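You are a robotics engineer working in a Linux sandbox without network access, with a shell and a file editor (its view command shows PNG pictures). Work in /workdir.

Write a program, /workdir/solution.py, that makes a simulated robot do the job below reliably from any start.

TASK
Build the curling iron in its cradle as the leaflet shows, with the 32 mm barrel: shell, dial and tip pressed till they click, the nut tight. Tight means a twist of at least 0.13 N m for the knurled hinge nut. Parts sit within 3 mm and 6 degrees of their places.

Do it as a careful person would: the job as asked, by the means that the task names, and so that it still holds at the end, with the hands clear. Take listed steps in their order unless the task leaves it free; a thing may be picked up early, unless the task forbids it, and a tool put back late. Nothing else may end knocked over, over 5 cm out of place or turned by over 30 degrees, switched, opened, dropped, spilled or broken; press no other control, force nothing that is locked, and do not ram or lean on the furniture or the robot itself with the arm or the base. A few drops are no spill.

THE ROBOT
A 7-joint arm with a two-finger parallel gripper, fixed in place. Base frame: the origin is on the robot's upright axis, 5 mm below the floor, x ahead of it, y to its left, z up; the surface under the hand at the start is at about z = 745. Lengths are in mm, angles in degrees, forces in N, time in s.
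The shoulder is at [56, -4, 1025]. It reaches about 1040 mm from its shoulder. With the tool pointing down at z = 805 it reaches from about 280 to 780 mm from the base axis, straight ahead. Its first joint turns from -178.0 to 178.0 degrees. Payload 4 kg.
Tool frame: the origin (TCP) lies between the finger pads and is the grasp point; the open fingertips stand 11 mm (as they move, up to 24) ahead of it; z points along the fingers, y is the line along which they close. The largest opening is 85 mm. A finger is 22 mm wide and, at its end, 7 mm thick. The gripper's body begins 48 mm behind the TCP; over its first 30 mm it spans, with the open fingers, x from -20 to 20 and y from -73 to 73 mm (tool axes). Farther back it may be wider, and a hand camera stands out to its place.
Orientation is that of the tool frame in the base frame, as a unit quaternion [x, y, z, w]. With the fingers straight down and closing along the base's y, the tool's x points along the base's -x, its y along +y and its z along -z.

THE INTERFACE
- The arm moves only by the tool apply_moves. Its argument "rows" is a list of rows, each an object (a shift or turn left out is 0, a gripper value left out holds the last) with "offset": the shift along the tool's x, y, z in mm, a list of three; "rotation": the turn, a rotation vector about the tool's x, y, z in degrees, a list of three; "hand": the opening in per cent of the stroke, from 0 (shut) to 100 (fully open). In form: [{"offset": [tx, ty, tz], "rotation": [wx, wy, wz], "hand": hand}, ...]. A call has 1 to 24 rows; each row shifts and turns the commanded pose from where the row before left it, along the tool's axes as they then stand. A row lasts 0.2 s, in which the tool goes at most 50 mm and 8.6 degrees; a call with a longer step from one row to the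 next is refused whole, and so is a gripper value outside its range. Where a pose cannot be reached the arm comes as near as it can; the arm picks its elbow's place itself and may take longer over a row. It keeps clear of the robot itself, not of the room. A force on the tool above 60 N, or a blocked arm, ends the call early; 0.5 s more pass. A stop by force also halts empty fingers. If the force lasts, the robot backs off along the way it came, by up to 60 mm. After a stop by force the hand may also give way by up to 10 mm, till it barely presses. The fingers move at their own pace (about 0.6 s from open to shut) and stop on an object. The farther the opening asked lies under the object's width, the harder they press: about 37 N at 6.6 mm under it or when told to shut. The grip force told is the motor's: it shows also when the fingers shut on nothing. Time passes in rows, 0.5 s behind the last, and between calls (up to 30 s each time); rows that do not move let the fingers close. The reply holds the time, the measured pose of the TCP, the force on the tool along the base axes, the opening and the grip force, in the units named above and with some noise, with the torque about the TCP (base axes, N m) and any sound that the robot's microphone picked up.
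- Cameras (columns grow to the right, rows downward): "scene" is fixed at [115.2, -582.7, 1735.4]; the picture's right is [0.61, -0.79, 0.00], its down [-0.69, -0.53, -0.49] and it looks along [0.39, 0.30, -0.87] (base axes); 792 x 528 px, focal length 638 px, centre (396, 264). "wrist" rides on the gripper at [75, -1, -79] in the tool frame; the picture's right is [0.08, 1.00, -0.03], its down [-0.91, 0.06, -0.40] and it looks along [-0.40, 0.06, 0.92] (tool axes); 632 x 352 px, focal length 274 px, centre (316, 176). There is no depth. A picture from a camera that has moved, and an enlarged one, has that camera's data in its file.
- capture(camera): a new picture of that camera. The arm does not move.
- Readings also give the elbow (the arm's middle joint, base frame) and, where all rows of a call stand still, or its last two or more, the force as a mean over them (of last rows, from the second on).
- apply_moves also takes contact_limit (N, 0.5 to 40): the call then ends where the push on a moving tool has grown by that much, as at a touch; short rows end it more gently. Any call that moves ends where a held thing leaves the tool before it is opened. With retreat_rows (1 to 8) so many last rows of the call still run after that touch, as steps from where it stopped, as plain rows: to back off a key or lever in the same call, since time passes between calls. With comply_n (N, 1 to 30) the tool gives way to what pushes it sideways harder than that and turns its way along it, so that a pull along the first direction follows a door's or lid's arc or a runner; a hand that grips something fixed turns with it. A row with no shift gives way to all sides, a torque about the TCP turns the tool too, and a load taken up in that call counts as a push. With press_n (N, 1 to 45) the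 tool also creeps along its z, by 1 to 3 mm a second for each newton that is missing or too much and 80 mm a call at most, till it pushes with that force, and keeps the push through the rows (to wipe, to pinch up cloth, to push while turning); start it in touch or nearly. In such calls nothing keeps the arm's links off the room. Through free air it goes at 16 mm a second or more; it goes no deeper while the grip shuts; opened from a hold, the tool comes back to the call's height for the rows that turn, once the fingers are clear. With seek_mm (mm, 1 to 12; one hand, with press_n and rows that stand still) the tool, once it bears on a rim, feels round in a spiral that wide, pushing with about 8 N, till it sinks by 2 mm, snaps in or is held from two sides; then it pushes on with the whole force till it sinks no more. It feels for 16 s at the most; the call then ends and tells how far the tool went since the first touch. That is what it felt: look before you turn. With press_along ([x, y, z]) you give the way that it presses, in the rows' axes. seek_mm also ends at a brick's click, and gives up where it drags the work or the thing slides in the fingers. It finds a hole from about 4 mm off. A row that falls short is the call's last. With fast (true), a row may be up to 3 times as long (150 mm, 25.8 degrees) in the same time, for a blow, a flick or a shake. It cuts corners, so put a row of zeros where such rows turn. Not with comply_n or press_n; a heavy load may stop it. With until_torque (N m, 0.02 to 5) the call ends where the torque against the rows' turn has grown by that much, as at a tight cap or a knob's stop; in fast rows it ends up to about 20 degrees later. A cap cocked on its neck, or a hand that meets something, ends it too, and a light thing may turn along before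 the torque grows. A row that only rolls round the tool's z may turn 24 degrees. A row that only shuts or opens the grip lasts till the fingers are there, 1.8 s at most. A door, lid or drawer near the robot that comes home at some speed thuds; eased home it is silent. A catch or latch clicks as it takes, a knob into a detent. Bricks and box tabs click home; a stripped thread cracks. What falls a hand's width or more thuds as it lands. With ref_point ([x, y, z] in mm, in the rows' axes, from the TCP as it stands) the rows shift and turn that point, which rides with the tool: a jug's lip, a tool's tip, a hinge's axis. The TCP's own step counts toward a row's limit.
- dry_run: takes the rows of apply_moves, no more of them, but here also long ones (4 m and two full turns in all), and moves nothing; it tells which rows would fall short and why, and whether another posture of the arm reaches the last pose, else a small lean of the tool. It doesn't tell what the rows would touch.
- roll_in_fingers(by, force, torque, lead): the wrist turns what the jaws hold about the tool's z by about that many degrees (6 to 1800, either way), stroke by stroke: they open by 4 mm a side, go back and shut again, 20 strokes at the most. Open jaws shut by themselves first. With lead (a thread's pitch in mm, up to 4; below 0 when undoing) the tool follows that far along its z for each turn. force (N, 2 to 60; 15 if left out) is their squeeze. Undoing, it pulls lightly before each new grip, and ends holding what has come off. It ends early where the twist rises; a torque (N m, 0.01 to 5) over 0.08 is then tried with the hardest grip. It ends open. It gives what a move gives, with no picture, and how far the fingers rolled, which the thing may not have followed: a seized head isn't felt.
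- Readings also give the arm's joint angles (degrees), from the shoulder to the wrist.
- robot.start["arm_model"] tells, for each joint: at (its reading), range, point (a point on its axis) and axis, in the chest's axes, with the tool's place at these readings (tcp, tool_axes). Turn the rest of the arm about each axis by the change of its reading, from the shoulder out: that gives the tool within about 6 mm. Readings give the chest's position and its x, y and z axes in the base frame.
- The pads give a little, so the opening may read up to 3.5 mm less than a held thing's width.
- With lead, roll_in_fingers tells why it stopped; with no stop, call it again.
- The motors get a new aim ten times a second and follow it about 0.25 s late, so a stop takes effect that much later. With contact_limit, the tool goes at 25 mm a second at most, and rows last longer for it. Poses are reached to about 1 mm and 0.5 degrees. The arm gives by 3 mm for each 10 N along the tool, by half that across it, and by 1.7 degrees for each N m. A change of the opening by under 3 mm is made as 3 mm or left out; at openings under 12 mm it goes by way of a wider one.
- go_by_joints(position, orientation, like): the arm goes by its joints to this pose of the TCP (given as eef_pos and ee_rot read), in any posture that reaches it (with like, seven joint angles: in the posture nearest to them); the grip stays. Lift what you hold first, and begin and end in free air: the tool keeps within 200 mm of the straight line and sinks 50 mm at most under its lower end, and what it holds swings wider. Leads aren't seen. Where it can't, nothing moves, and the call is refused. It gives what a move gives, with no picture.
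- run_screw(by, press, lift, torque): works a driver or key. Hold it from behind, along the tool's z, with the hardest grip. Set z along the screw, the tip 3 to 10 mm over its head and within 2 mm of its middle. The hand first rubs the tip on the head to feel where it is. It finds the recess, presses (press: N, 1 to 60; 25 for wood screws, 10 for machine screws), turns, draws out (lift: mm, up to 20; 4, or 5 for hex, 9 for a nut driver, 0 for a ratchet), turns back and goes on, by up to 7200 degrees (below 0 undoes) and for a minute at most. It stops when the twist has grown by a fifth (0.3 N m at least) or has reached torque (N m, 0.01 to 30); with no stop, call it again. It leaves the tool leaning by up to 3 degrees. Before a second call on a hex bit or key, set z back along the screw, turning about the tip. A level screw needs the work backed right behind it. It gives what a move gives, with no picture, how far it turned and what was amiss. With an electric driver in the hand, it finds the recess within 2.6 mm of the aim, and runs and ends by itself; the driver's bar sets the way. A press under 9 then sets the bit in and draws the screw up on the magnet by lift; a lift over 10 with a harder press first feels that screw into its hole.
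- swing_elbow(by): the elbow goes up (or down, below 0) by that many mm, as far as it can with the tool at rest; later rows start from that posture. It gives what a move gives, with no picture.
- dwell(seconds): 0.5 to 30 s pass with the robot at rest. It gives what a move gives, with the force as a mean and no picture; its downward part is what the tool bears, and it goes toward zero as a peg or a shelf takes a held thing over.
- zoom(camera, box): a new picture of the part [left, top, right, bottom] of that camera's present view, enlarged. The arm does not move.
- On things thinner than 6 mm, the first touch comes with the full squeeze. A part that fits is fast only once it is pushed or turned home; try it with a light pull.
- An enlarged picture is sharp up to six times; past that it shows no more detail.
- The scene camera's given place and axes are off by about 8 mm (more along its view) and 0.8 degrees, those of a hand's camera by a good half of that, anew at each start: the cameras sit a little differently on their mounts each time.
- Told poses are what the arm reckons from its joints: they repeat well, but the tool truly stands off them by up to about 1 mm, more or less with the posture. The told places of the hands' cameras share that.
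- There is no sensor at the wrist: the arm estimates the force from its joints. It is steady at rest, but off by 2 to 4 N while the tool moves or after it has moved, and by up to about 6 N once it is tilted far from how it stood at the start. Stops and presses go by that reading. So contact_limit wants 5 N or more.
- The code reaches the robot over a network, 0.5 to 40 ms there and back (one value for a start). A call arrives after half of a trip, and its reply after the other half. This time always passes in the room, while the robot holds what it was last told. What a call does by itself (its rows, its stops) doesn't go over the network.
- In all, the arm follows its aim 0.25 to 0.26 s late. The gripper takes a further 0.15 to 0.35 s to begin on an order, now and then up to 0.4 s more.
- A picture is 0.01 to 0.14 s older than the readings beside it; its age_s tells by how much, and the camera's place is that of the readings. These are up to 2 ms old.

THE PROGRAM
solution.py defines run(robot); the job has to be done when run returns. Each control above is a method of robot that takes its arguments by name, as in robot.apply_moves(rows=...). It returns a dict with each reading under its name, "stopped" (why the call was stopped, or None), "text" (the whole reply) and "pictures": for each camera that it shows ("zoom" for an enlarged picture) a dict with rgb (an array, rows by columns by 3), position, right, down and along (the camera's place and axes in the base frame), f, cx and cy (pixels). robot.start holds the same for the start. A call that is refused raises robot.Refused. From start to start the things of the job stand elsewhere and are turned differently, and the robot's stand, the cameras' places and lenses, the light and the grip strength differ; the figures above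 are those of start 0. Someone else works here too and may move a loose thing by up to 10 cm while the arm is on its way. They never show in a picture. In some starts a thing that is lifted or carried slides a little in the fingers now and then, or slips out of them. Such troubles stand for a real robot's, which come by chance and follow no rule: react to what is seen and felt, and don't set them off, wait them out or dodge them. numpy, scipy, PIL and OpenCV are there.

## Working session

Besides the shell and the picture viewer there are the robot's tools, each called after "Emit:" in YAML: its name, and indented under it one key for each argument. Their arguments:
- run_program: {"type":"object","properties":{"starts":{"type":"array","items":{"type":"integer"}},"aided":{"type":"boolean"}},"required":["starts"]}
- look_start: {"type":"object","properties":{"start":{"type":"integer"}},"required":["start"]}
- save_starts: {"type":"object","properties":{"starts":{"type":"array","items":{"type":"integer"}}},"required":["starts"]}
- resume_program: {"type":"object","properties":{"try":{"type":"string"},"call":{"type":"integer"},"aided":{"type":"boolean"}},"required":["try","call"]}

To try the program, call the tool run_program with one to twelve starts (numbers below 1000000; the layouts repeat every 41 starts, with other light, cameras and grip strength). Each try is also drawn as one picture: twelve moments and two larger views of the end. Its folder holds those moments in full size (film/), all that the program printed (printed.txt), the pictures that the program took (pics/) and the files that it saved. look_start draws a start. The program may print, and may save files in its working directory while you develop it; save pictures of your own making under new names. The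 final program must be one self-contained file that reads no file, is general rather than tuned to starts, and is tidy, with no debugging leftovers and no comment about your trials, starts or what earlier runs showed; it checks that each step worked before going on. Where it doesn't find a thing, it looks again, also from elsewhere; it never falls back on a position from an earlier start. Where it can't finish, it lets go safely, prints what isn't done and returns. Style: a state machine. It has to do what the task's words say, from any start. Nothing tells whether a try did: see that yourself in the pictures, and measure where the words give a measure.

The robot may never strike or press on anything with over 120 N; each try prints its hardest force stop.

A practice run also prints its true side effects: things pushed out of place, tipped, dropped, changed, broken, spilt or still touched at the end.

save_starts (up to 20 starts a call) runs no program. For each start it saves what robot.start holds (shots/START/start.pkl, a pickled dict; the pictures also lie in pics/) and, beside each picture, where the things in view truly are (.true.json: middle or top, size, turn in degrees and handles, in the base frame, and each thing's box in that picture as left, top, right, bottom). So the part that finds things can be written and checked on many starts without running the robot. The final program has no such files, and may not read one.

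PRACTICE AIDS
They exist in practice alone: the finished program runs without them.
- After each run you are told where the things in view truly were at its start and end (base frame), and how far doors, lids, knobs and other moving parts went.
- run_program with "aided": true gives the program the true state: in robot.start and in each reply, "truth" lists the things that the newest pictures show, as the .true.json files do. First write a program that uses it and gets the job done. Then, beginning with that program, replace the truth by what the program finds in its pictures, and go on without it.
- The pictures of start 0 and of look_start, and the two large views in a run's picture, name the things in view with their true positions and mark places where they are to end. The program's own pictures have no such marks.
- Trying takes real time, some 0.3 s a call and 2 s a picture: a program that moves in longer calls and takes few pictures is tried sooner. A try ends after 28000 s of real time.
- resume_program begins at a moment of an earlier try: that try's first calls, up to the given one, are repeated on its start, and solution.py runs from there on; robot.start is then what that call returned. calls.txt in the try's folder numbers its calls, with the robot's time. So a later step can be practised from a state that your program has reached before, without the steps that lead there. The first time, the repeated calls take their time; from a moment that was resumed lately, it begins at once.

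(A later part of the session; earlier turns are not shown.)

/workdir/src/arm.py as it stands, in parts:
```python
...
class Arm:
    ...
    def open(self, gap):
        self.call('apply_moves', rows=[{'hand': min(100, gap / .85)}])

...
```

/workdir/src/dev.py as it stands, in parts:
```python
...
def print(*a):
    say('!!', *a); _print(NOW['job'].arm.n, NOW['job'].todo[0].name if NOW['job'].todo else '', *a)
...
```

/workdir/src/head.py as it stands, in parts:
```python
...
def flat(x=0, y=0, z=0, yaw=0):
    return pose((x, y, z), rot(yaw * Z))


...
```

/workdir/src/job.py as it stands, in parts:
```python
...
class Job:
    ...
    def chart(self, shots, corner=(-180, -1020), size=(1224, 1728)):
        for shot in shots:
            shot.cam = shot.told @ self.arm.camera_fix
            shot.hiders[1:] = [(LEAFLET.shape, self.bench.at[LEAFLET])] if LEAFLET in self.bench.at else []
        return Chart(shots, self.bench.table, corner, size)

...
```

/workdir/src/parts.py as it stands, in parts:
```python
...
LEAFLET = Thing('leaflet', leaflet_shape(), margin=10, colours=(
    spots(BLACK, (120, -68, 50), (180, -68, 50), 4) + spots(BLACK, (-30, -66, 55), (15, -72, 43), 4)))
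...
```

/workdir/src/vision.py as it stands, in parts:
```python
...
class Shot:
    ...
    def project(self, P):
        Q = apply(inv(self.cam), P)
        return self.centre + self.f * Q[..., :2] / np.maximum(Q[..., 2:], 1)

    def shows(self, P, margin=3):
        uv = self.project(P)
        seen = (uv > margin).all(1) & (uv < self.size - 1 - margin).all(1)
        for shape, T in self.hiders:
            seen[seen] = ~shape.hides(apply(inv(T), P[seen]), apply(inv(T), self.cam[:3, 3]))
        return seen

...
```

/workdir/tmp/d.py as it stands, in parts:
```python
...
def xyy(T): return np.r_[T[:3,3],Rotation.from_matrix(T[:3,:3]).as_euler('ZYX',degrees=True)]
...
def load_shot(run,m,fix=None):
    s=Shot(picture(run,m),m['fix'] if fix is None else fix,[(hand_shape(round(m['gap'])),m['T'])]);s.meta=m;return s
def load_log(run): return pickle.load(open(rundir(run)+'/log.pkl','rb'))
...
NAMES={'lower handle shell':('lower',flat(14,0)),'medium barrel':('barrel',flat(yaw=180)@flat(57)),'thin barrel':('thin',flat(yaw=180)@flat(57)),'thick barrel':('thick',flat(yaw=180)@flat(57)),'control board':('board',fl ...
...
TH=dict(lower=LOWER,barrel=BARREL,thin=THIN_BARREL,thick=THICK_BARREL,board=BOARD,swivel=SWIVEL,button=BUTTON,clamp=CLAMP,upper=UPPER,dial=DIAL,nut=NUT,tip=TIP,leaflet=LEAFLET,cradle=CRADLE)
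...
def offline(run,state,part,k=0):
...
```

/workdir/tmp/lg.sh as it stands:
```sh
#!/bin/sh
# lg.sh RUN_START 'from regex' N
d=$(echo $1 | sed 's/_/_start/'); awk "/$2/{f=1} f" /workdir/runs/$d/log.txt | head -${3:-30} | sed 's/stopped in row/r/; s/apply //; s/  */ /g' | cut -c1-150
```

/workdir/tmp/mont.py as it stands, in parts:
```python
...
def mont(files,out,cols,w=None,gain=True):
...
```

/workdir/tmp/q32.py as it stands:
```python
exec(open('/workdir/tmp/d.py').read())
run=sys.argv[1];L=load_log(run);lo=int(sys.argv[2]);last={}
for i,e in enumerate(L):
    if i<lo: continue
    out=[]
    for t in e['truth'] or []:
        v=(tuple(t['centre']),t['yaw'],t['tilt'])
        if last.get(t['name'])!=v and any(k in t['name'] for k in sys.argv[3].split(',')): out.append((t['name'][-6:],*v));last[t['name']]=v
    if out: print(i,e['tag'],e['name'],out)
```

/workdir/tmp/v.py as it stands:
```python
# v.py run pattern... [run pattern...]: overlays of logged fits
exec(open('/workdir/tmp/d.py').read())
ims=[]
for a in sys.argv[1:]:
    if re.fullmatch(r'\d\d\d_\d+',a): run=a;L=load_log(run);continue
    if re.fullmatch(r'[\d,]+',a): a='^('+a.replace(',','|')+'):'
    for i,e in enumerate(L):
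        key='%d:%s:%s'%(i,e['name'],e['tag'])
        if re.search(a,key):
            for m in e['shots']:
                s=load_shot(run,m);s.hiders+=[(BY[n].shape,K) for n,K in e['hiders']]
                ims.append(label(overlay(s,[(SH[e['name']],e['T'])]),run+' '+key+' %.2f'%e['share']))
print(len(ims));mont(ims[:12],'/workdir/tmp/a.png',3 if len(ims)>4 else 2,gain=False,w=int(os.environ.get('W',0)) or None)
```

Emit:
run_program:
  starts: [126,136,138,139,140,141,164,171]
  aided: true

```text
start 126: the program ran to its end; ended at 931 s after 667 calls; force stops 0; side effects: none; picture: runs/052_start126/film.png
truly, at the start (base frame, mm): lower handle shell middle [355.0, -708.0, 757.0], turned -11.0 degrees; medium barrel middle [636.0, -7.0, 749.0], turned 49.0 degrees; control board middle [318.0, -511.0, 750.0], turned -2.0 degrees; cord swivel middle [415.0, -104.0, 741.0], turned -51.0 degrees; power button middle [136.0, -463.0, 742.0], turned 93.0 degrees; iron clamp middle [290.0, -321.0, 746.0], turned -112.0 degrees; upper handle shell middle [463.0, -563.0, 741.0], turned -149.0 degrees; heat dial middle [274.0, -211.0, 739.0], turned -101.0 degrees; knurled hinge nut middle [235.0, -502.0, 739.0], turned -24.0 degrees; cool tip middle [577.0, 169.0, 748.0], turned 156.0 degrees; thin barrel middle [600.0, 47.0, 747.0], turned 41.0 degrees; thick barrel middle [753.0, -36.0, 751.0], turned 79.0 degrees
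truly, at the end (base frame, mm): lower handle shell middle [457.0, -375.0, 774.0], turned -123.0 degrees; medium barrel middle [535.0, -255.0, 767.0], turned 156.0 degrees; cord swivel middle [403.0, -459.0, 766.0], turned -123.0 degrees; power button middle [434.0, -413.0, 779.0], turned 150.0 degrees; iron clamp middle [478.0, -311.0, 776.0], turned -124.0 degrees; upper handle shell middle [449.0, -387.0, 775.0], turned -123.0 degrees; heat dial middle [466.0, -362.0, 791.0], turned -123.0 degrees; knurled hinge nut middle [505.0, -301.0, 795.0], turned 34.0 degrees
667  The curling iron is built.
cpu 58

start 136: the program ran to its end; ended at 922 s after 802 calls; force stops 0; side effects: none; picture: runs/052_start136/film.png
truly, at the start (base frame, mm): lower handle shell middle [633.0, -328.0, 768.0], turned 108.0 degrees; medium barrel middle [481.0, 297.0, 760.0], turned 92.0 degrees; control board middle [493.0, -420.0, 761.0], turned -99.0 degrees; cord swivel middle [410.0, -252.0, 752.0], turned 65.0 degrees; power button middle [391.0, 455.0, 753.0], turned 41.0 degrees; iron clamp middle [366.0, -20.0, 757.0], turned -60.0 degrees; upper handle shell middle [497.0, -542.0, 752.0], turned 180.0 degrees; heat dial middle [347.0, 187.0, 750.0], turned -146.0 degrees; knurled hinge nut middle [773.0, -424.0, 750.0], turned -66.0 degrees; cool tip middle [336.0, 288.0, 759.0], turned -158.0 degrees; leaflet middle [723.0, 38.0, 876.0], turned -86.0 degrees; thin barrel middle [409.0, 273.0, 758.0], turned 95.0 degrees
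truly, at the end (base frame, mm): lower handle shell middle [544.0, -103.0, 785.0], turned -86.0 degrees; medium barrel middle [533.0, 42.0, 778.0], turned -86.0 degrees; control board middle [552.0, -116.0, 782.0], turned -85.0 degrees; cord swivel middle [552.0, -201.0, 777.0], turned -86.0 degrees; power button middle [559.0, -146.0, 783.0], turned 107.0 degrees; iron clamp middle [366.0, -20.0, 757.0], turned -60.0 degrees; upper handle shell middle [632.0, -330.0, 752.0], turned -102.0 degrees; heat dial middle [347.0, 187.0, 750.0], turned -146.0 degrees; knurled hinge nut middle [773.0, -424.0, 750.0], turned -66.0 degrees; cool tip middle [336.0, 288.0, 759.0], turned -158.0 degrees; leaflet middle [723.0, 38.0, 876.0], turned -86.0 degrees
389 upper shell approach: the upper shell is no longer where it was
569 upper shell insert: the upper shell does not go in
793 upper shell insert: the upper shell does not go in
802 upper shell Not in place: board, upper shell, dial, clamp, nut, tip.
cpu 56

start 138: the program ran to its end; ended at 910 s after 785 calls; force stops 0; side effects: none; picture: runs/052_start138/film.png
truly, at the start (base frame, mm): lower handle shell middle [487.0, -670.0, 764.0], turned 99.0 degrees; medium barrel middle [701.0, 15.0, 756.0], turned 59.0 degrees; control board middle [317.0, -489.0, 758.0], turned -141.0 degrees; cord swivel middle [285.0, -371.0, 749.0], turned 149.0 degrees; power button middle [609.0, -74.0, 749.0], turned 27.0 degrees; iron clamp middle [412.0, -185.0, 753.0], turned 51.0 degrees; upper handle shell middle [372.0, -579.0, 748.0], turned -105.0 degrees; heat dial middle [165.0, -465.0, 747.0], turned 140.0 degrees; knurled hinge nut middle [654.0, -256.0, 747.0], turned 159.0 degrees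; cool tip middle [619.0, 97.0, 755.0], turned 164.0 degrees
truly, at the end (base frame, mm): lower handle shell middle [504.0, -361.0, 781.0], turned -125.0 degrees; medium barrel middle [586.0, -243.0, 774.0], turned -133.0 degrees; cord swivel middle [447.0, -443.0, 774.0], turned -125.0 degrees; iron clamp middle [527.0, -298.0, 783.0], turned -125.0 degrees; upper handle shell middle [496.0, -373.0, 783.0], turned -125.0 degrees; heat dial middle [513.0, -348.0, 798.0], turned -125.0 degrees; knurled hinge nut middle [654.0, -256.0, 747.0], turned 159.0 degrees; cool tip middle [619.0, 97.0, 755.0], turned 164.0 degrees
744 nut approach: the nut is no longer where it was
762 nut approach: the nut cannot be reached
784 nut approach: the nut is no longer where it was
785 nut Not in place: nut, tip.
cpu 58

start 139: the program ran to its end; ended at 1062 s after 776 calls; force stops 0; side effects: none; picture: runs/052_start139/film.png
truly, at the start (base frame, mm): lower handle shell middle [609.0, -425.0, 771.0], turned 73.0 degrees; medium barrel middle [690.0, 47.0, 763.0], turned 58.0 degrees; control board middle [329.0, -458.0, 764.0], turned -147.0 degrees; cord swivel middle [301.0, -235.0, 755.0], turned -120.0 degrees; power button middle [474.0, 34.0, 756.0], turned -74.0 degrees; iron clamp middle [448.0, -209.0, 760.0], turned -125.0 degrees; upper handle shell middle [437.0, -710.0, 755.0], turned -39.0 degrees; heat dial middle [371.0, -174.0, 754.0], turned 40.0 degrees; knurled hinge nut middle [323.0, -370.0, 754.0], turned -93.0 degrees; cool tip middle [572.0, 182.0, 762.0], turned 152.0 degrees; thin barrel middle [604.0, 117.0, 761.0], turned 38.0 degrees; thick barrel middle [807.0, -17.0, 766.0], turned 11.0 degrees
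truly, at the end (base frame, mm): lower handle shell middle [505.0, -342.0, 788.0], turned -121.0 degrees; medium barrel middle [579.0, -219.0, 781.0], turned 152.0 degrees; cord swivel middle [456.0, -427.0, 780.0], turned -120.0 degrees; power button middle [484.0, -380.0, 793.0], turned -17.0 degrees; iron clamp middle [525.0, -276.0, 790.0], turned -121.0 degrees; upper handle shell middle [498.0, -354.0, 789.0], turned -121.0 degrees; heat dial middle [514.0, -329.0, 805.0], turned -121.0 degrees; knurled hinge nut middle [551.0, -267.0, 809.0], turned -32.0 degrees
292 swivel approach: the swivel is no longer where it was
776  The curling iron is built.
cpu 59

start 140: the program ran to its end; ended at 1167 s after 790 calls; force stops 0; side effects: none; picture: runs/052_start140/film.png
truly, at the start (base frame, mm): lower handle shell middle [456.0, -531.0, 760.0], turned -96.0 degrees; medium barrel middle [586.0, 138.0, 752.0], turned 71.0 degrees; control board middle [638.0, -521.0, 753.0], turned -8.0 degrees; cord swivel middle [223.0, -525.0, 744.0], turned -70.0 degrees; power button middle [292.0, -212.0, 745.0], turned 90.0 degrees; iron clamp middle [386.0, -189.0, 749.0], turned -101.0 degrees; upper handle shell middle [320.0, -406.0, 744.0], turned -5.0 degrees; heat dial middle [593.0, -208.0, 742.0], turned -87.0 degrees; knurled hinge nut middle [403.0, 32.0, 742.0], turned 73.0 degrees; cool tip middle [420.0, 121.0, 751.0], turned 177.0 degrees; thin barrel middle [519.0, 166.0, 750.0], turned 67.0 degrees; thick barrel middle [691.0, 148.0, 754.0], turned 55.0 degrees; leaflet middle [755.0, -182.0, 868.0], turned -103.0 degrees
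truly, at the end (base frame, mm): lower handle shell middle [458.0, -230.0, 773.0], turned -60.0 degrees; medium barrel middle [384.0, -106.0, 757.0], turned 86.0 degrees; cord swivel middle [507.0, -316.0, 772.0], turned -60.0 degrees; power button middle [480.0, -267.0, 781.0], turned -152.0 degrees; iron clamp middle [411.0, -181.0, 773.0], turned -61.0 degrees; upper handle shell middle [465.0, -242.0, 775.0], turned -60.0 degrees; heat dial middle [450.0, -214.0, 789.0], turned -65.0 degrees; knurled hinge nut middle [414.0, -152.0, 789.0], turned -167.0 degrees; cool tip middle [420.0, 121.0, 751.0], turned 177.0 degrees; thin barrel middle [519.0, 166.0, 750.0], turned 67.0 degrees; leaflet middle [755.0, -182.0, 868.0], turned -103.0 degrees; thick barrel middle [691.0, 148.0, 754.0], turned 55.0 degrees
626 clamp approach: the clamp is no longer where it was
733 nut screw: the nut does not get tight
765 nut approach: the nut is no longer where it was
789 nut approach: the nut is no longer where it was
790 nut Not in place: nut, tip.
cpu 58

start 141: the program ran to its end; ended at 1058 s after 796 calls; force stops 0; side effects: none; picture: runs/052_start141/film.png
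truly, at the start (base frame, mm): lower handle shell middle [353.0, -728.0, 765.0], turned 11.0 degrees; medium barrel middle [708.0, -10.0, 757.0], turned 51.0 degrees; control board middle [227.0, -471.0, 759.0], turned -144.0 degrees; cord swivel middle [288.0, -372.0, 750.0], turned -16.0 degrees; power button middle [525.0, 18.0, 750.0], turned 141.0 degrees; iron clamp middle [427.0, -213.0, 754.0], turned -118.0 degrees; upper handle shell middle [204.0, -637.0, 749.0], turned -50.0 degrees; heat dial middle [318.0, -516.0, 748.0], turned -101.0 degrees; knurled hinge nut middle [585.0, 98.0, 748.0], turned 171.0 degrees; cool tip middle [680.0, 112.0, 756.0], turned 170.0 degrees
truly, at the end (base frame, mm): lower handle shell middle [455.0, -387.0, 782.0], turned -126.0 degrees; medium barrel middle [540.0, -271.0, 775.0], turned 146.0 degrees; cord swivel middle [396.0, -467.0, 774.0], turned -126.0 degrees; iron clamp middle [481.0, -324.0, 784.0], turned -127.0 degrees; upper handle shell middle [447.0, -398.0, 784.0], turned -126.0 degrees; heat dial middle [465.0, -375.0, 799.0], turned -127.0 degrees; knurled hinge nut middle [507.0, -316.0, 804.0], turned -131.0 degrees; cool tip middle [599.0, -191.0, 775.0], turned -171.0 degrees; leaflet middle [633.0, -471.0, 874.0], turned -136.0 degrees
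414 button approach: the button is no longer where it was
796  The curling iron is built.
cpu 63

start 164: the program ran to its end; ended at 927 s after 671 calls; force stops 0; side effects: none; picture: runs/052_start164/film.png
truly, at the start (base frame, mm): lower handle shell middle [649.0, -541.0, 769.0], turned -119.0 degrees; medium barrel middle [582.0, 131.0, 761.0], turned 78.0 degrees; control board middle [418.0, -504.0, 763.0], turned -120.0 degrees; cord swivel middle [647.0, -274.0, 754.0], turned 130.0 degrees; power button middle [550.0, -446.0, 754.0], turned 54.0 degrees; iron clamp middle [392.0, -220.0, 758.0], turned -77.0 degrees; upper handle shell middle [498.0, -544.0, 753.0], turned -114.0 degrees; heat dial middle [640.0, 15.0, 752.0], turned 147.0 degrees; knurled hinge nut middle [487.0, 310.0, 752.0], turned 162.0 degrees; cool tip middle [453.0, 186.0, 760.0], turned -147.0 degrees; thin barrel middle [526.0, 175.0, 760.0], turned 82.0 degrees; thick barrel middle [729.0, 180.0, 764.0], turned 119.0 degrees
truly, at the end (base frame, mm): lower handle shell middle [582.0, -242.0, 786.0], turned -98.0 degrees; medium barrel middle [602.0, -100.0, 779.0], turned -131.0 degrees; cord swivel middle [568.0, -340.0, 778.0], turned -98.0 degrees; power button middle [577.0, -285.0, 791.0], turned 91.0 degrees; iron clamp middle [575.0, -174.0, 788.0], turned -98.0 degrees; upper handle shell middle [580.0, -256.0, 787.0], turned -98.0 degrees; heat dial middle [585.0, -226.0, 803.0], turned -98.0 degrees; knurled hinge nut middle [595.0, -155.0, 808.0], turned -116.0 degrees
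671  The curling iron is built.
cpu 67

start 171: the program ran to its end; ended at 966 s after 697 calls; force stops 0; side effects: none; picture: runs/052_start171/film.png
truly, at the start (base frame, mm): lower handle shell middle [498.0, -455.0, 756.0], turned -116.0 degrees; medium barrel middle [534.0, -136.0, 748.0], turned 66.0 degrees; control board middle [49.0, -570.0, 750.0], turned -164.0 degrees; cord swivel middle [55.0, -672.0, 741.0], turned 9.0 degrees; power button middle [110.0, -628.0, 741.0], turned -98.0 degrees; iron clamp middle [219.0, -394.0, 745.0], turned 96.0 degrees; upper handle shell middle [303.0, -738.0, 740.0], turned -109.0 degrees; heat dial middle [334.0, -176.0, 739.0], turned -16.0 degrees; knurled hinge nut middle [349.0, -77.0, 739.0], turned -116.0 degrees; cool tip middle [434.0, 11.0, 747.0], turned -173.0 degrees; thick barrel middle [609.0, -231.0, 751.0], turned 43.0 degrees; leaflet middle [642.0, -520.0, 865.0], turned -123.0 degrees; thin barrel middle [508.0, -32.0, 747.0], turned 33.0 degrees
truly, at the end (base frame, mm): lower handle shell middle [351.0, -476.0, 773.0], turned -125.0 degrees; medium barrel middle [433.0, -357.0, 766.0], turned 148.0 degrees; cord swivel middle [295.0, -557.0, 765.0], turned -124.0 degrees; power button middle [327.0, -513.0, 778.0], turned -43.0 degrees; iron clamp middle [375.0, -411.0, 775.0], turned -125.0 degrees; upper handle shell middle [343.0, -487.0, 775.0], turned -124.0 degrees; heat dial middle [361.0, -463.0, 790.0], turned -124.0 degrees; knurled hinge nut middle [401.0, -403.0, 795.0], turned -60.0 degrees; cool tip middle [490.0, -275.0, 766.0], turned -110.0 degrees
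697  The curling iron is built.
cpu 56
```

```bash
cd /workdir && tmp/lg.sh 052_136 'CARRY board' 16;  tmp/lg.sh 052_136 'CARRY button' 42; python3 tmp/q32.py 052_136 40 board,button | head -12
```

```text
246 t324 cpu39 CARRY board 
 #40 sight_held board 2 0.97 [-0.19 -0.07 -0. 0. -0.05 -0.05]
 #41 sight_held board 2 0.96 [ 0.24 -0.09 -0.58 0. 0.18 -0.02]
 #42 sight_cradle cradle 1 0.88 [ 0.65 -1.3 0.14 0. 0. -0.02]
 #43 sight_host lower shell 3 0.92 [-0.5 -0.08 -0. 0. -0. 0.01]
254 t330 cpu40 INSERT board 
 259 6 err [-0.4 0.02 0.2 ] rot [0.2 0.2 0.3] F [-0.1, -0.1, 1.0] gap 18.0 r 15 
259 t337 cpu40 RELEASE board 
263 t341 cpu40 CHECK board 
 #44 sight_cradle cradle 1 0.95 [-0.3 0.33 -0.09 0. -0. 0.02]
 #45 sight_built board 2 0.93 [0.49 0.29 0.32 0.09 0.02 0.21]
 #46 sight_built board 2 0.93 [0.49 0.29 0.32 0.09 0.02 0.21]
272 t350 cpu40 INSPECT swivel 
272 t350 cpu40 APPROACH swivel 
 #47 sight swivel 1 0.89 [ 1.57 0.43 -0.06 -0. 0. -0.22]
 #48 sight swivel 1 0.93 [ 0.02 0.12 -0.04 0. 0. 0.16]
332 t418 cpu43 CARRY button 
 #62 sight_held button 1 0.97 [ 0.02 -0.08 -0. -0. 0. 0. ]
 #63 sight_held button 1 0.96 [ 0.18 -0.05 0.08 -0. 1.43 0. ]
 #64 sight_cradle cradle 1 0.98 [ 0.54 -0.12 -0.15 0. -0. -0.02]
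 #65 sight_host board 2 0.96 [ 0.03 0.1 -0. 0. -0. -0. ]
339 t430 cpu44 INSERT button 
 341 6 err [-0.07 -0.08 6.79] rot [-0.1 0.1 0.2] F [0.8, 0.5, 1.2] gap 11.5 r 7 
341 t433 cpu44 TWIST button 
 342 40 err [-0.12 0.62 5.89] rot [ 0. 0.2 -0.1] F [0.6, -0.1, 3.1] gap 11.5 
 343 40 err [-0.34 -0.87 3.99] rot [ 0.2 -0. 0.2] F [0.4, 0.4, 2.4] gap 11.5 
 344 40 err [-0.37 -0.06 3.19] rot [ 0.2 -0.1 0.1] F [-0.5, -0.1, 5.2] gap 11.5 
 345 40 err [0.48 0.58 2.49] rot [-0. -0. 0.2] F [-0.7, 0.2, 5.3] gap 11.5 
 346 40 err [0.16 0.3 1.39] rot [ 0.2 -0. -0.1] F [1.3, -0.1, 7.0] gap 11.5 
 347 40 err [0.08 0.61 0.39] rot [ 0.1 -0.1 -0.1] F [0.7, -0.3, 8.3] gap 11.5 
 348 40 err [-0.23 0.53 -0.81] rot [ 0.4 -0.1 0.1] F [0.2, -1.4, 9.0] gap 11.5 
348 t448 cpu44 RELEASE button 
352 t452 cpu44 CHECK button 
 #66 sight_cradle cradle 1 0.92 [-0.3 0.44 0.12 0. -0. 0.04]
 #67 sight_built button 2 0.92 [-0.67 0.67 1.42 0.42 -0.78 0. ]
 #68 sight_built button 2 0.93 [-0.66 0.67 1.4 0.45 -0.94 0.01]
360 t460 cpu44 INSPECT upper shell 
 #69 sight_cradle cradle 1 0.98 [-0.11 0.18 -0.18 0. -0. -0.02]
 #70 sight_built board 2 0.83 [0.27 0.58 0.05 1.37 0.07 0.33]
 #71 sight_built board 2 0.82 [0.27 0.58 0.05 1.38 0.07 0.33]
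 #72 sight_cradle cradle 1 0.97 [ 0.07 -0.34 0.27 0. -0. -0. ]
 #73 sight_built swivel 2 0.85 [-0.08 0.42 0.07 1.47 0.94 -0.61]
 #74 sight_built swivel 2 0.91 [-0.02 -0.27 0.06 -0.61 0.78 -0.08]
374 t470 cpu45 APPROACH upper shell 
 #75 sight upper shell 3 0.99 [ 0.79 -0.63 0.13 -0. 0. 0.02]
 #76 sight upper shell 3 0.00 [ 7.07 2.67 0. -0. 0. 0.56]
!! approach: the upper shell is no longer where it was
389 t487 cpu46 RECOVER upper shell 
389 t487 cpu46 APPROACH upper shell 
389 t487 cpu46 LOOK_FOR_PART upper shell 
 #77 locate upper shell 2 0.75 [-0.67 -0.01 -0.14 -0. -0. 0.28]
404 t504 cpu48 APPROACH upper shell 
 #78 sight upper shell 2 0.99 [ 0.28 -0.58 0.09 -0. 0. 0.02]
 #79 sight upper shell 3 1.00 [-0.14 -0.08 0.21 -0. -0. 0.01]
415 t517 cpu49 TAKE upper shell polar [ 703. -57. 768. -122. 0. -0.] final True opening 50 width 35.6
 422 F [0.84, -0.94, -0.09] gap 36.0 
 #80 sight_held upper shell 3 0.85 [-1.52 0.24 -0. 0. 0. -0.38]
 #81 sight_held upper shell 3 1.00 [ 0.02 0.39 -0.66 0. 2.19 -0.01]
40 sight_held board [(' board', (547.0, -115.0, 816.0), -86.0, 0), ('button', (391.0, 455.0, 753.0), 41.0, 0)]
44 sight_cradle cradle [(' board', (546.0, -116.0, 786.0), -86.0, 0)]
60 sight_held button [('button', (391.0, 455.0, 778.0), 41.0, 0)]
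62 sight_held button [('button', (548.0, -145.0, 820.0), 136.0, 0)]
66 sight_cradle cradle [(' board', (546.0, -115.0, 786.0), -86.0, 0), ('button', (549.0, -145.0, 791.0), 138.0, 0)]
85 sight_cradle cradle [(' board', (555.0, -118.0, 786.0), -92.0, 67), ('button', (558.0, -148.0, 788.0), 109.0, 66)]
88 sight_cradle cradle [(' board', (554.0, -117.0, 786.0), -91.0, 70), ('button', (558.0, -147.0, 787.0), 108.0, 70)]
91 sight_cradle cradle [(' board', (555.0, -117.0, 782.0), -89.0, 86), ('button', (560.0, -147.0, 783.0), 104.0, 77)]
```

```bash
cd /workdir && tmp/lg.sh 052_138 'APPROACH nut' 30; grep 'locate nut' runs/052_start138/log.txt | head -3; echo;  tmp/lg.sh 052_140 'CARRY clamp' 50; python3 tmp/q32.py 052_140 110 lower,clamp,nut | head -12
```

```text
732 t843 cpu53 APPROACH nut 
 #120 sight nut 1 0.77 [ 6.66 13.78 11. 89.92 4.42 4.42]
739 t855 cpu54 APPROACH nut 
 #121 sight nut 1 0.62 [ 7.43 0. 11.08 -0. -129.19 0. ]
!! approach: the nut is no longer where it was
744 t862 cpu54 RECOVER nut 
744 t862 cpu54 APPROACH nut 
744 t862 cpu54 LOOK_FOR_PART nut 
 #122 locate nut 1 0.59 [-9.09 0.66 11. 70.91 66.68 66.68]
 #123 locate nut 1 0.71 [ 4.15 2.39 11. 66.74 -73.11 -73.11]
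 #124 locate nut 1 0.66 [-2.16 -0.05 11. 66.96 72.77 72.77]
762 t880 cpu56 APPROACH nut 
!! approach: the nut cannot be reached
762 t880 cpu56 RECOVER nut 
762 t880 cpu56 APPROACH nut 
762 t880 cpu56 LOOK_FOR_PART nut 
 #125 locate nut 1 0.71 [-4.52 -3. 11. 56.48 86.25 86.25]
 #126 locate nut 1 0.66 [ 1.46 3.28 11. 80.89 -46.81 -46.81]
778 t896 cpu58 APPROACH nut 
 #127 sight nut 1 0.40 [ -1.04 -10.99 3.05 -90. -0. 0. ]
!! approach: the nut is no longer where it was
784 t906 cpu58 RECOVER nut 
784 t906 cpu58 FINISH nut 
!! Not in place: nut, tip.
   #11 locate nut 1 0.59 [-10.36  -0.75  11.    58.03  84.45  84.45]
   #12 locate nut 1 0.50 [ 0.02 -0.18 -0.01 -0.    0.    0.  ]
   #13 locate nut 1 0.61 [ 0.63  0.31  0.    0.   -0.   -0.  ]

663 t766 cpu51 CARRY clamp 
 #110 sight_held clamp 3 0.93 [ 0.21 -0.22 -0.35 -0.17 0.2 -0.09]
 #111 sight_held clamp 3 0.93 [ 0.01 -0.05 -0.76 -1.16 -0.16 -0.09]
 #112 sight_cradle cradle 1 0.98 [ 0.13 -0.04 0. 0. 0. -0.04]
 #113 sight_host peg clamp 1 1.00 [ 1.12 0.39 0. -0. 0. -0. ]
670 t772 cpu51 INSERT clamp 
 676 6 err [ 0.15 0.15 11.32] rot [-0.1 -0.1 -0. ] F [-0.5, -1.8, -0.3] gap 5.5 
676 t781 cpu51 LAY clamp 
 #114 sight_held clamp 3 0.92 [-0.09 -0.02 -0.11 -0.21 -0.05 -0.08]
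 #115 sight_held clamp 3 0.93 [-0.23 0.12 -0.35 -0.84 -0.37 -0.03]
 681 6 err [ 0.21 0.36 -1.28] rot [-0. -0.2 -0. ] F [0.1, -1.9, 4.2] gap 5.5 
681 t786 cpu52 RELEASE clamp 
685 t790 cpu52 CHECK clamp 
 #116 sight_cradle cradle 1 0.96 [ 0.27 -0.24 -0.06 -0. -0. -0.04]
 #117 sight_built clamp 5 0.91 [-0.16 0.19 0.37 2.54 -0.55 -0.23]
 #118 sight_built clamp 5 0.91 [-0.15 0.19 0.37 2.54 -0.55 -0.23]
696 t798 cpu52 INSPECT nut 
696 t798 cpu52 APPROACH nut 
 #119 sight nut 1 0.99 [-0.37 0.29 0. -0. -0. 0. ]
 #120 sight nut 1 0.96 [-0.06 0.12 0.04 -0. -0. 0. ]
703 t808 cpu53 TAKE nut polar [344. 5. 764. -5. -0. -0.] final True opening 36 width 21.5
 710 F [0.55, -0.04, 0.51] gap 22.8 
 #121 sight_held nut 1 0.99 [-0.27 -0.26 0. 0. 0. 0. ]
 #122 sight_held nut 1 0.99 [ 1.49 -0.12 -1.36 -0. 2.89 -0. ]
713 t817 cpu53 CARRY nut 
 #123 sight_held nut 1 0.99 [-0.04 0. 0. -0. 0. -0. ]
 #124 sight_held nut 1 0.99 [ 1.22 -0. -0.97 0. 1.92 -0. ]
 #125 sight_cradle cradle 1 0.99 [ 0.19 0.22 0.06 -0. 0. 0.12]
 #126 sight_host peg nut 1 1.00 [-0.16 -0.73 -0. 0. -0. -0. ]
718 t823 cpu53 INSERT nut 
 720 6 err [0.22 0.26 6.2 ] rot [-0. 0.2 0.2] F [0.6, -1.8, 2.2] gap 22.8 r 10 
720 t827 cpu53 SCREW nut 
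 721 roll_ err [-0.91 -0.62 4.8 ] rot [ 0.1 -0.5 59.7] F [0.99, -1.93, 0.47] gap 34.8 fingers rolled: 1020.0 | strokes: 6
 722 roll_ err [-1.04 -1.37 2.9 ] rot [ 0.6 -0.8 59.5] F [0.77, -0.89, -1.01] gap 34.8 fingers rolled: 900.0 | strokes: 6
 723 roll_ err [ 0.03 -1.12 3.1 ] rot [ 0.2 1.4 -142.9] F [-0.07, -0.55, -0.29] gap 34.8 the twist at the wrist rose to the torque asked for fingers r
 724 roll_ err [-0.04 -0.83 3.4 ] rot [ -0.2 1.7 -171.8] F [0.92, -0.29, 0.99] gap 34.8 the twist at the wrist rose to the torque asked for fingers ro
 725 roll_ err [-0.16 -0.75 3.7 ] rot [ 0.3 -1.7 157.5] F [1.12, -0.92, 0.66] gap 34.8 the twist at the wrist rose to the torque asked for fingers rol
 726 roll_ err [ 0.08 -0.9 4.1 ] rot [ 0.5 -1.3 128. ] F [-0.53, -0.92, 0.89] gap 34.4 the twist at the wrist rose to the torque asked for fingers rol
 727 roll_ err [ 0.08 -0.9 4.2 ] rot [ 0.7 -1. 97.4] F [0.86, -1.57, 1.41] gap 34.4 the twist at the wrist rose to the torque asked for fingers rolled
 728 roll_ err [-0.45 -1.23 4.5 ] rot [ 1.1 0.9 -112.5] F [0.21, 0.18, 0.13] gap 34.4 the twist at the wrist rose to the torque asked for fingers roll
 729 roll_ err [-0.67 -0.77 4.8 ] rot [ 0.6 1.5 -142.3] F [0.14, -0.77, 0.92] gap 34.4 the twist at the wrist rose to the torque asked for fingers rol
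!! screw: the nut does not get tight
733 t1094 cpu53 RECOVER nut 
733 t1094 cpu53 APPROACH nut 
 #127 sight nut 1 0.98 [-0.28 -0.77 0.06 0. -0. 0. ]
 #128 sight nut 1 0.99 [ 0.31 -0.21 0.04 0. -0. 0. ]
741 t1104 cpu54 TAKE nut polar [ 512. -21. 819. -113. 0. -0.] final True opening 36 width 21.5
 748 F [1.2, -1.35, 0.58] gap 22.8 
 #129 sight_held nut 1 0.78 [ 0.13 -0.09 -0. -0. -0. -0. ]
 #130 sight_held nut 1 0.99 [-0.56 0. -0.74 -0. -5.67 -0. ]
110 sight_held clamp [(' shell', (518.0, -267.0, 777.0), -103.0, 0), (' clamp', (517.0, -197.0, 831.0), -103.0, 0), ('ge nut', (403.0, 32.0, 742.0), 73.0, 0)]
112 sight_cradle cradle [(' clamp', (518.0, -197.0, 831.0), -103.0, 0)]
114 sight_held clamp [(' clamp', (517.0, -198.0, 789.0), -104.0, 0)]
116 sight_cradle cradle [(' shell', (518.0, -266.0, 777.0), -103.0, 0), (' clamp', (517.0, -198.0, 779.0), -104.0, 3)]
121 sight_held nut [('ge nut', (403.0, 33.0, 767.0), 73.0, 0)]
123 sight_held nut [('ge nut', (539.0, -180.0, 830.0), 150.0, 0)]
127 sight nut [(' shell', (518.0, -267.0, 777.0), -103.0, 0), (' clamp', (517.0, -199.0, 779.0), -104.0, 0), ('ge nut', (538.0, -181.0, 798.0), 150.0, 0)]
129 sight_held nut [(' shell', (519.0, -263.0, 790.0), -104.0, 9), (' clamp', (519.0, -196.0, 800.0), -104.0, 9), ('ge nut', (538.0, -181.0, 823.0), 149.0, 9)]
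131 sight nut [(' shell', (458.0, -230.0, 773.0), -60.0, 4), (' clamp', (411.0, -181.0, 773.0), -61.0, 7), ('ge nut', (414.0, -152.0, 789.0), -167.0, 4)]
```

```bash
cd /workdir && grep roll_ runs/052_start140/log.txt | sed 's/.*gap//' ; tmp/lg.sh 052_136 'TAKE upper' 14; python3 tmp/q32.py 052_136 75 board,upper | head -8; W=420 python3 tmp/v.py 052_138 11,12,13,120,121,122,123,125,127
```

```text
 34.8  fingers rolled: 1020.0 | strokes: 6
 34.8  fingers rolled: 900.0 | strokes: 6
 34.8 the twist at the wrist rose to the torque asked for fingers rolled: 244.0 | strokes: 5
 34.8 the twist at the wrist rose to the torque asked for fingers rolled: 22.0 | strokes: 2
 34.8 the twist at the wrist rose to the torque asked for fingers rolled: 22.0 | strokes: 2
 34.4 the twist at the wrist rose to the torque asked for fingers rolled: 22.0 | strokes: 2
 34.4 the twist at the wrist rose to the torque asked for fingers rolled: 22.0 | strokes: 2
 34.4 the twist at the wrist rose to the torque asked for fingers rolled: 22.0 | strokes: 2
 34.4 the twist at the wrist rose to the torque asked for fingers rolled: 22.0 | strokes: 2
415 t517 cpu49 TAKE upper shell polar [ 703. -57. 768. -122. 0. -0.] final True opening 50 width 35.6
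 422 F [0.84, -0.94, -0.09] gap 36.0 
 #80 sight_held upper shell 3 0.85 [-1.52 0.24 -0. 0. 0. -0.38]
 #81 sight_held upper shell 3 1.00 [ 0.02 0.39 -0.66 0. 2.19 -0.01]
427 t526 cpu49 CARRY upper shell 
 #82 sight_held upper shell 3 0.80 [-0.03 0.05 -0. 0. 0. -0.09]
 #83 sight_held upper shell 3 0.99 [ 1.47 0.2 -0.82 -0. 2.03 0.28]
 #84 sight_cradle cradle 1 0.95 [ 0.12 0.1 0.04 0. 0. -0.02]
434 t537 cpu50 INSERT upper shell 
 437 6 err [-0.98 0.15 9.01] rot [0. 0.8 0.3] F [-0.2, -0.5, 1.6] gap 36.0 r 23 
 442 6 err [0.23 0.26 9.21] rot [ 0.1 0.6 -0.1] F [-0.1, 0.3, 1.8] gap 36.0 r 7 
 448 6 err [-0.32 -0.4 9.41] rot [-0.2 0.5 -0.1] F [0.8, -0.8, 1.3] gap 36.0 r 6 
 455 6 err [1.03 0.2 9.41] rot [0.1 0.4 0.2] F [-0.5, 0.1, 2.0] gap 36.0 r 7 
 458 6 err [-0.35 0.61 9.21] rot [0.2 0.6 0. ] F [1.0, -1.0, 1.1] gap 36.0 r 7 
75 sight upper shell [(' board', (546.0, -115.0, 786.0), -86.0, 0), (' shell', (497.0, -542.0, 752.0), 180.0, 0)]
76 sight upper shell [(' shell', (452.0, -593.0, 752.0), -180.0, 0)]
80 sight_held upper shell [(' shell', (453.0, -593.0, 777.0), -180.0, 2)]
82 sight_held upper shell [(' shell', (545.0, -116.0, 837.0), -86.0, 2)]
85 sight_cradle cradle [(' board', (555.0, -118.0, 786.0), -92.0, 67), (' shell', (630.0, -330.0, 752.0), -102.0, 0)]
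88 sight_cradle cradle [(' board', (554.0, -117.0, 786.0), -91.0, 70)]
91 sight_cradle cradle [(' board', (555.0, -117.0, 782.0), -89.0, 86)]
102 sight_held upper shell [(' shell', (630.0, -331.0, 777.0), -102.0, 0)]
9
```

View /workdir/tmp/a.png

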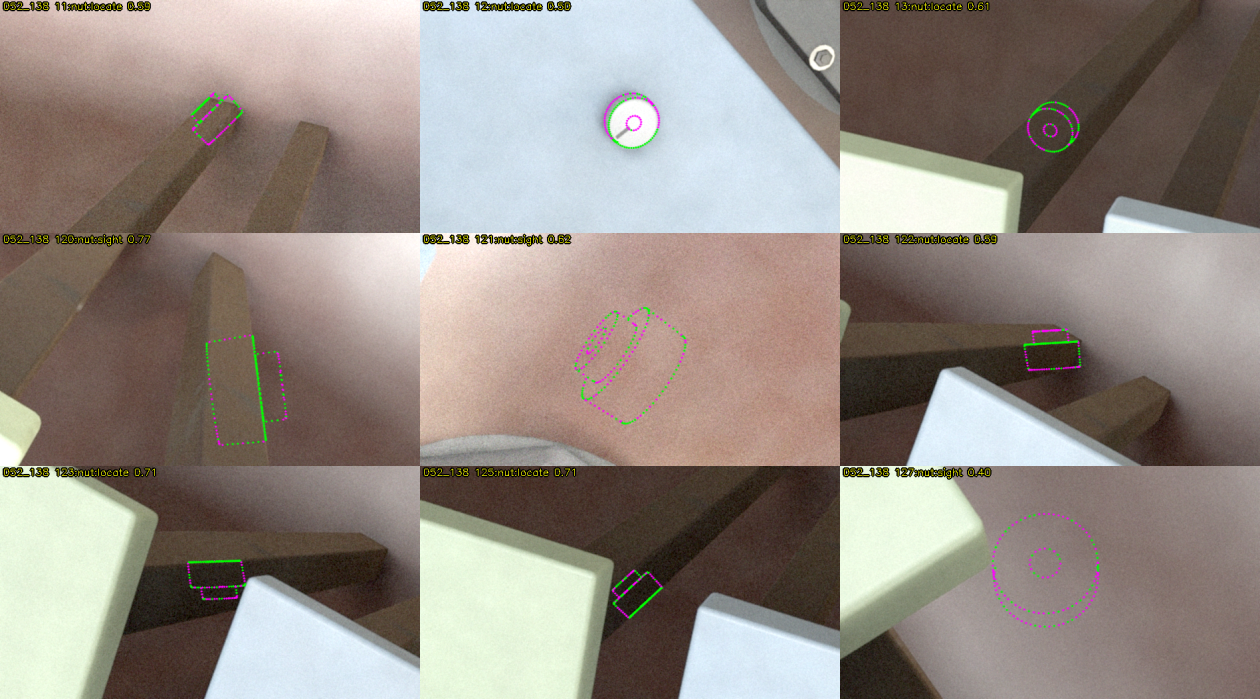

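```bash
cd /workdir && cat tmp/q13.py; cat tmp/mont.py; head -40 runs/052_start138/log.txt | cut -c1-110
```

```text
exec(open('/workdir/tmp/d.py').read())
run,name=sys.argv[1:3];L=load_log(run);last=None
for i,e in enumerate(L):
    for t in e['truth'] or []:
        if name in t['name'] and str(t)!=last: last=str(t);print(i,e['state'],e['part'],{k:v for k,v in t.items() if k not in('name','size')})
import cv2,sys,numpy as np
def mont(files,out,cols,w=None,gain=True):
    ims=[]
    for f in files:
        im=cv2.imread(f) if isinstance(f,str) else f
        if gain: im=(np.clip(im/np.percentile(im,99),0,1)**0.7*255).astype(np.uint8)
        if w: im=cv2.resize(im,(w,int(im.shape[0]*w/im.shape[1])),interpolation=cv2.INTER_AREA if w<im.shape[1] else cv2.INTER_CUBIC)
        ims.append(im)
    H=max(i.shape[0] for i in ims);W=max(i.shape[1] for i in ims)
    rows=(len(ims)+cols-1)//cols
    o=np.zeros((rows*H,cols*W,3),np.uint8)
    for k,i in enumerate(ims): o[k//cols*H:k//cols*H+i.shape[0],k%cols*W:k%cols*W+i.shape[1]]=i
    cv2.imwrite(out,o)
if __name__=='__main__':
    mont(sys.argv[4:],sys.argv[1],int(sys.argv[2]),int(sys.argv[3]) or None)
0 t0 cpu0 FIND_CRADLE lower shell 
   #0 find_cradle cradle 12 0.79 [ 0.07 -0.25 -0.32  0.    0.   -0.19]
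43 t50 cpu3 CALIBRATE_CAMERA lower shell 
   calib [ 542.47 -302.83  740.48 -124.53] [ 2.26  0.27  3.93  0.59 -0.23 -0.01] 0.91
70 t93 cpu5 TAKE_STOCK lower shell 
   #1 locate 32 mm barrel 2 0.87 [ 0.12  0.72 -0.15 -0.   -0.   -1.73]
   #2 locate 38 mm barrel 1 0.84 [-0.09 -0.1  -0.14  0.   -0.    0.47]
   #3 locate 25 mm barrel 1 0.69 [-0.08 -0.39 -0.07  0.   -0.    2.1 ]
   #4 locate 25 mm barrel 2 0.51 [-7.98  0.08  0.01  0.    0.    0.57]
   #5 locate 25 mm barrel 1 0.36 [-2.54  0.67  0.   -0.   -0.    1.1 ]
   #6 locate board 1 0.97 [0.31 0.21 0.04 0.   0.   0.36]
   #7 locate clamp 2 0.78 [-0.41  1.14 -0.03  0.    0.   -0.33]
   #8 locate lower shell 1 0.82 [-0.35  0.87 -0.21  0.   -0.    0.31]
   #9 locate upper shell 1 0.97 [ 0.45  0.24 -0.19  0.    0.    0.25]
   #10 locate button 1 0.95 [ 0.53 -0.96 -0.01  0.   -0.    0.  ]
   #11 locate nut 1 0.59 [-10.36  -0.75  11.    58.03  84.45  84.45]
   #12 locate nut 1 0.50 [ 0.02 -0.18 -0.01 -0.    0.    0.  ]
   #13 locate nut 1 0.61 [ 0.63  0.31  0.    0.   -0.   -0.  ]
   #14 locate tip 1 0.94 [-0.47 -0.05 -0.03 -0.    0.    0.08]
   #15 locate dial 1 0.84 [ 0.04 -0.04 -0.02 -0.   -0.    0.  ]
   #16 locate swivel 1 0.83 [-0.38  0.49  0.01  0.   -0.   -1.34]
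134 t195 cpu30 APPROACH lower shell 
   #17 sight lower shell 3 0.95 [ 0.14 -0.92 -0.18  0.    0.    0.01]
   #18 sight lower shell 3 0.95 [ 0.29  0.08  0.26 -0.    0.   -0.02]
146 t209 cpu33 TAKE lower shell polar [688. -54. 768. -27.  -9. -18.] final False opening 50 width 36
      153 apply   F [0.46, 0.87, 2.52] gap 35.9  
154 t217 cpu33 SET_DOWN lower shell 
      157 apply 7  F [0.0, -0.1, 1.0] gap 35.9 stopped in row 8 
159 t228 cpu33 INSPECT lower shell 
159 t228 cpu33 APPROACH lower shell 
   #19 sight lower shell 3 0.97 [-0.4   0.15 -0.33  0.    0.   -0.59]
   #20 sight lower shell 3 0.96 [ 0.16 -0.3   0.12  0.    0.   -0.01]
171 t238 cpu36 TAKE lower shell polar [625. -74. 766.   6.   0.  -0.] final True opening 50 width 36
      176 apply   F [0.61, 0.52, -0.35] gap 35.9  
   #21 sight_held lower shell 3 0.96 [-0.54 -0.15  0.08  0.    0.55  0.11]
   #22 sight_held lower shell 3 0.96 [-0.63 -0.12 -0.72  0.    0.15  0.1 ]
181 t246 cpu36 CARRY lower shell 
   #23 sight_held lower shell 3 0.95 [-0.03  0.01 -0.02 -0.   -0.1  -0.06]
   #24 sight_held lower shell 3 0.96 [-0.12  0.02 -0.77 -0.   -0.6  -0.06]
   #25 sight_cradle cradle 1 0.99 [-0.16 -0.03  0.28  0.    0.   -0.  ]
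```

```bash
cd /workdir && cat >> tmp/d.py <<'EOF'

def overview(run):
    """the first survey's shots of a run, with the job as it was after take_stock"""
    L=load_log(run);j=offline(run,'approach','lower');shots=[load_shot(run,m) for m in [e for e in L if e['tag']=='find_cradle'][-1]['shots']]
    j.overview=shots;tr={}
    for e in L[::-1]:
        if e['state'] in('find_cradle','take_stock'):
            for t in e['truth'] or []: tr[t['name']]=t
    j.true={TH[NAMES[n][0]]:flat(*t['centre'][:2],j.bench.table,t['yaw'])@NAMES[n][1] for n,t in tr.items() if n in NAMES}
    return j
EOF
cat > tmp/q35.py <<'EOF'
exec(open('/workdir/tmp/d.py').read())
j=overview('052_138');c=j.chart(j.overview);P=np.array([[654,-256,754.]])
print(xyy(j.bench.at[LEAFLET]),xyy(j.true[LEAFLET]))
ims=[]
for s in j.overview:
    uv=s.project(P)[0]
    if (uv>0).all() and (uv<s.size).all():
        print(s.shows(P),uv);im=s.rgb[...,::-1].copy();cv2.circle(im,tuple(uv.astype(int)),15,(0,0,255),1);ims.append(im)
mont(ims,'tmp/a.png',2,gain=False)
EOF
python3 tmp/q35.py
```

```text
[ 750.94 -469.68  740.54 -124.69    0.      0.  ] [ 750.   -470.    740.48 -125.      0.      0.  ]
[ True] [268.74  53.85]
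[ True] [286.   166.06]
[False] [320.89 245.58]
[False] [367.87 300.8 ]
[False] [425.05 340.7 ]
```

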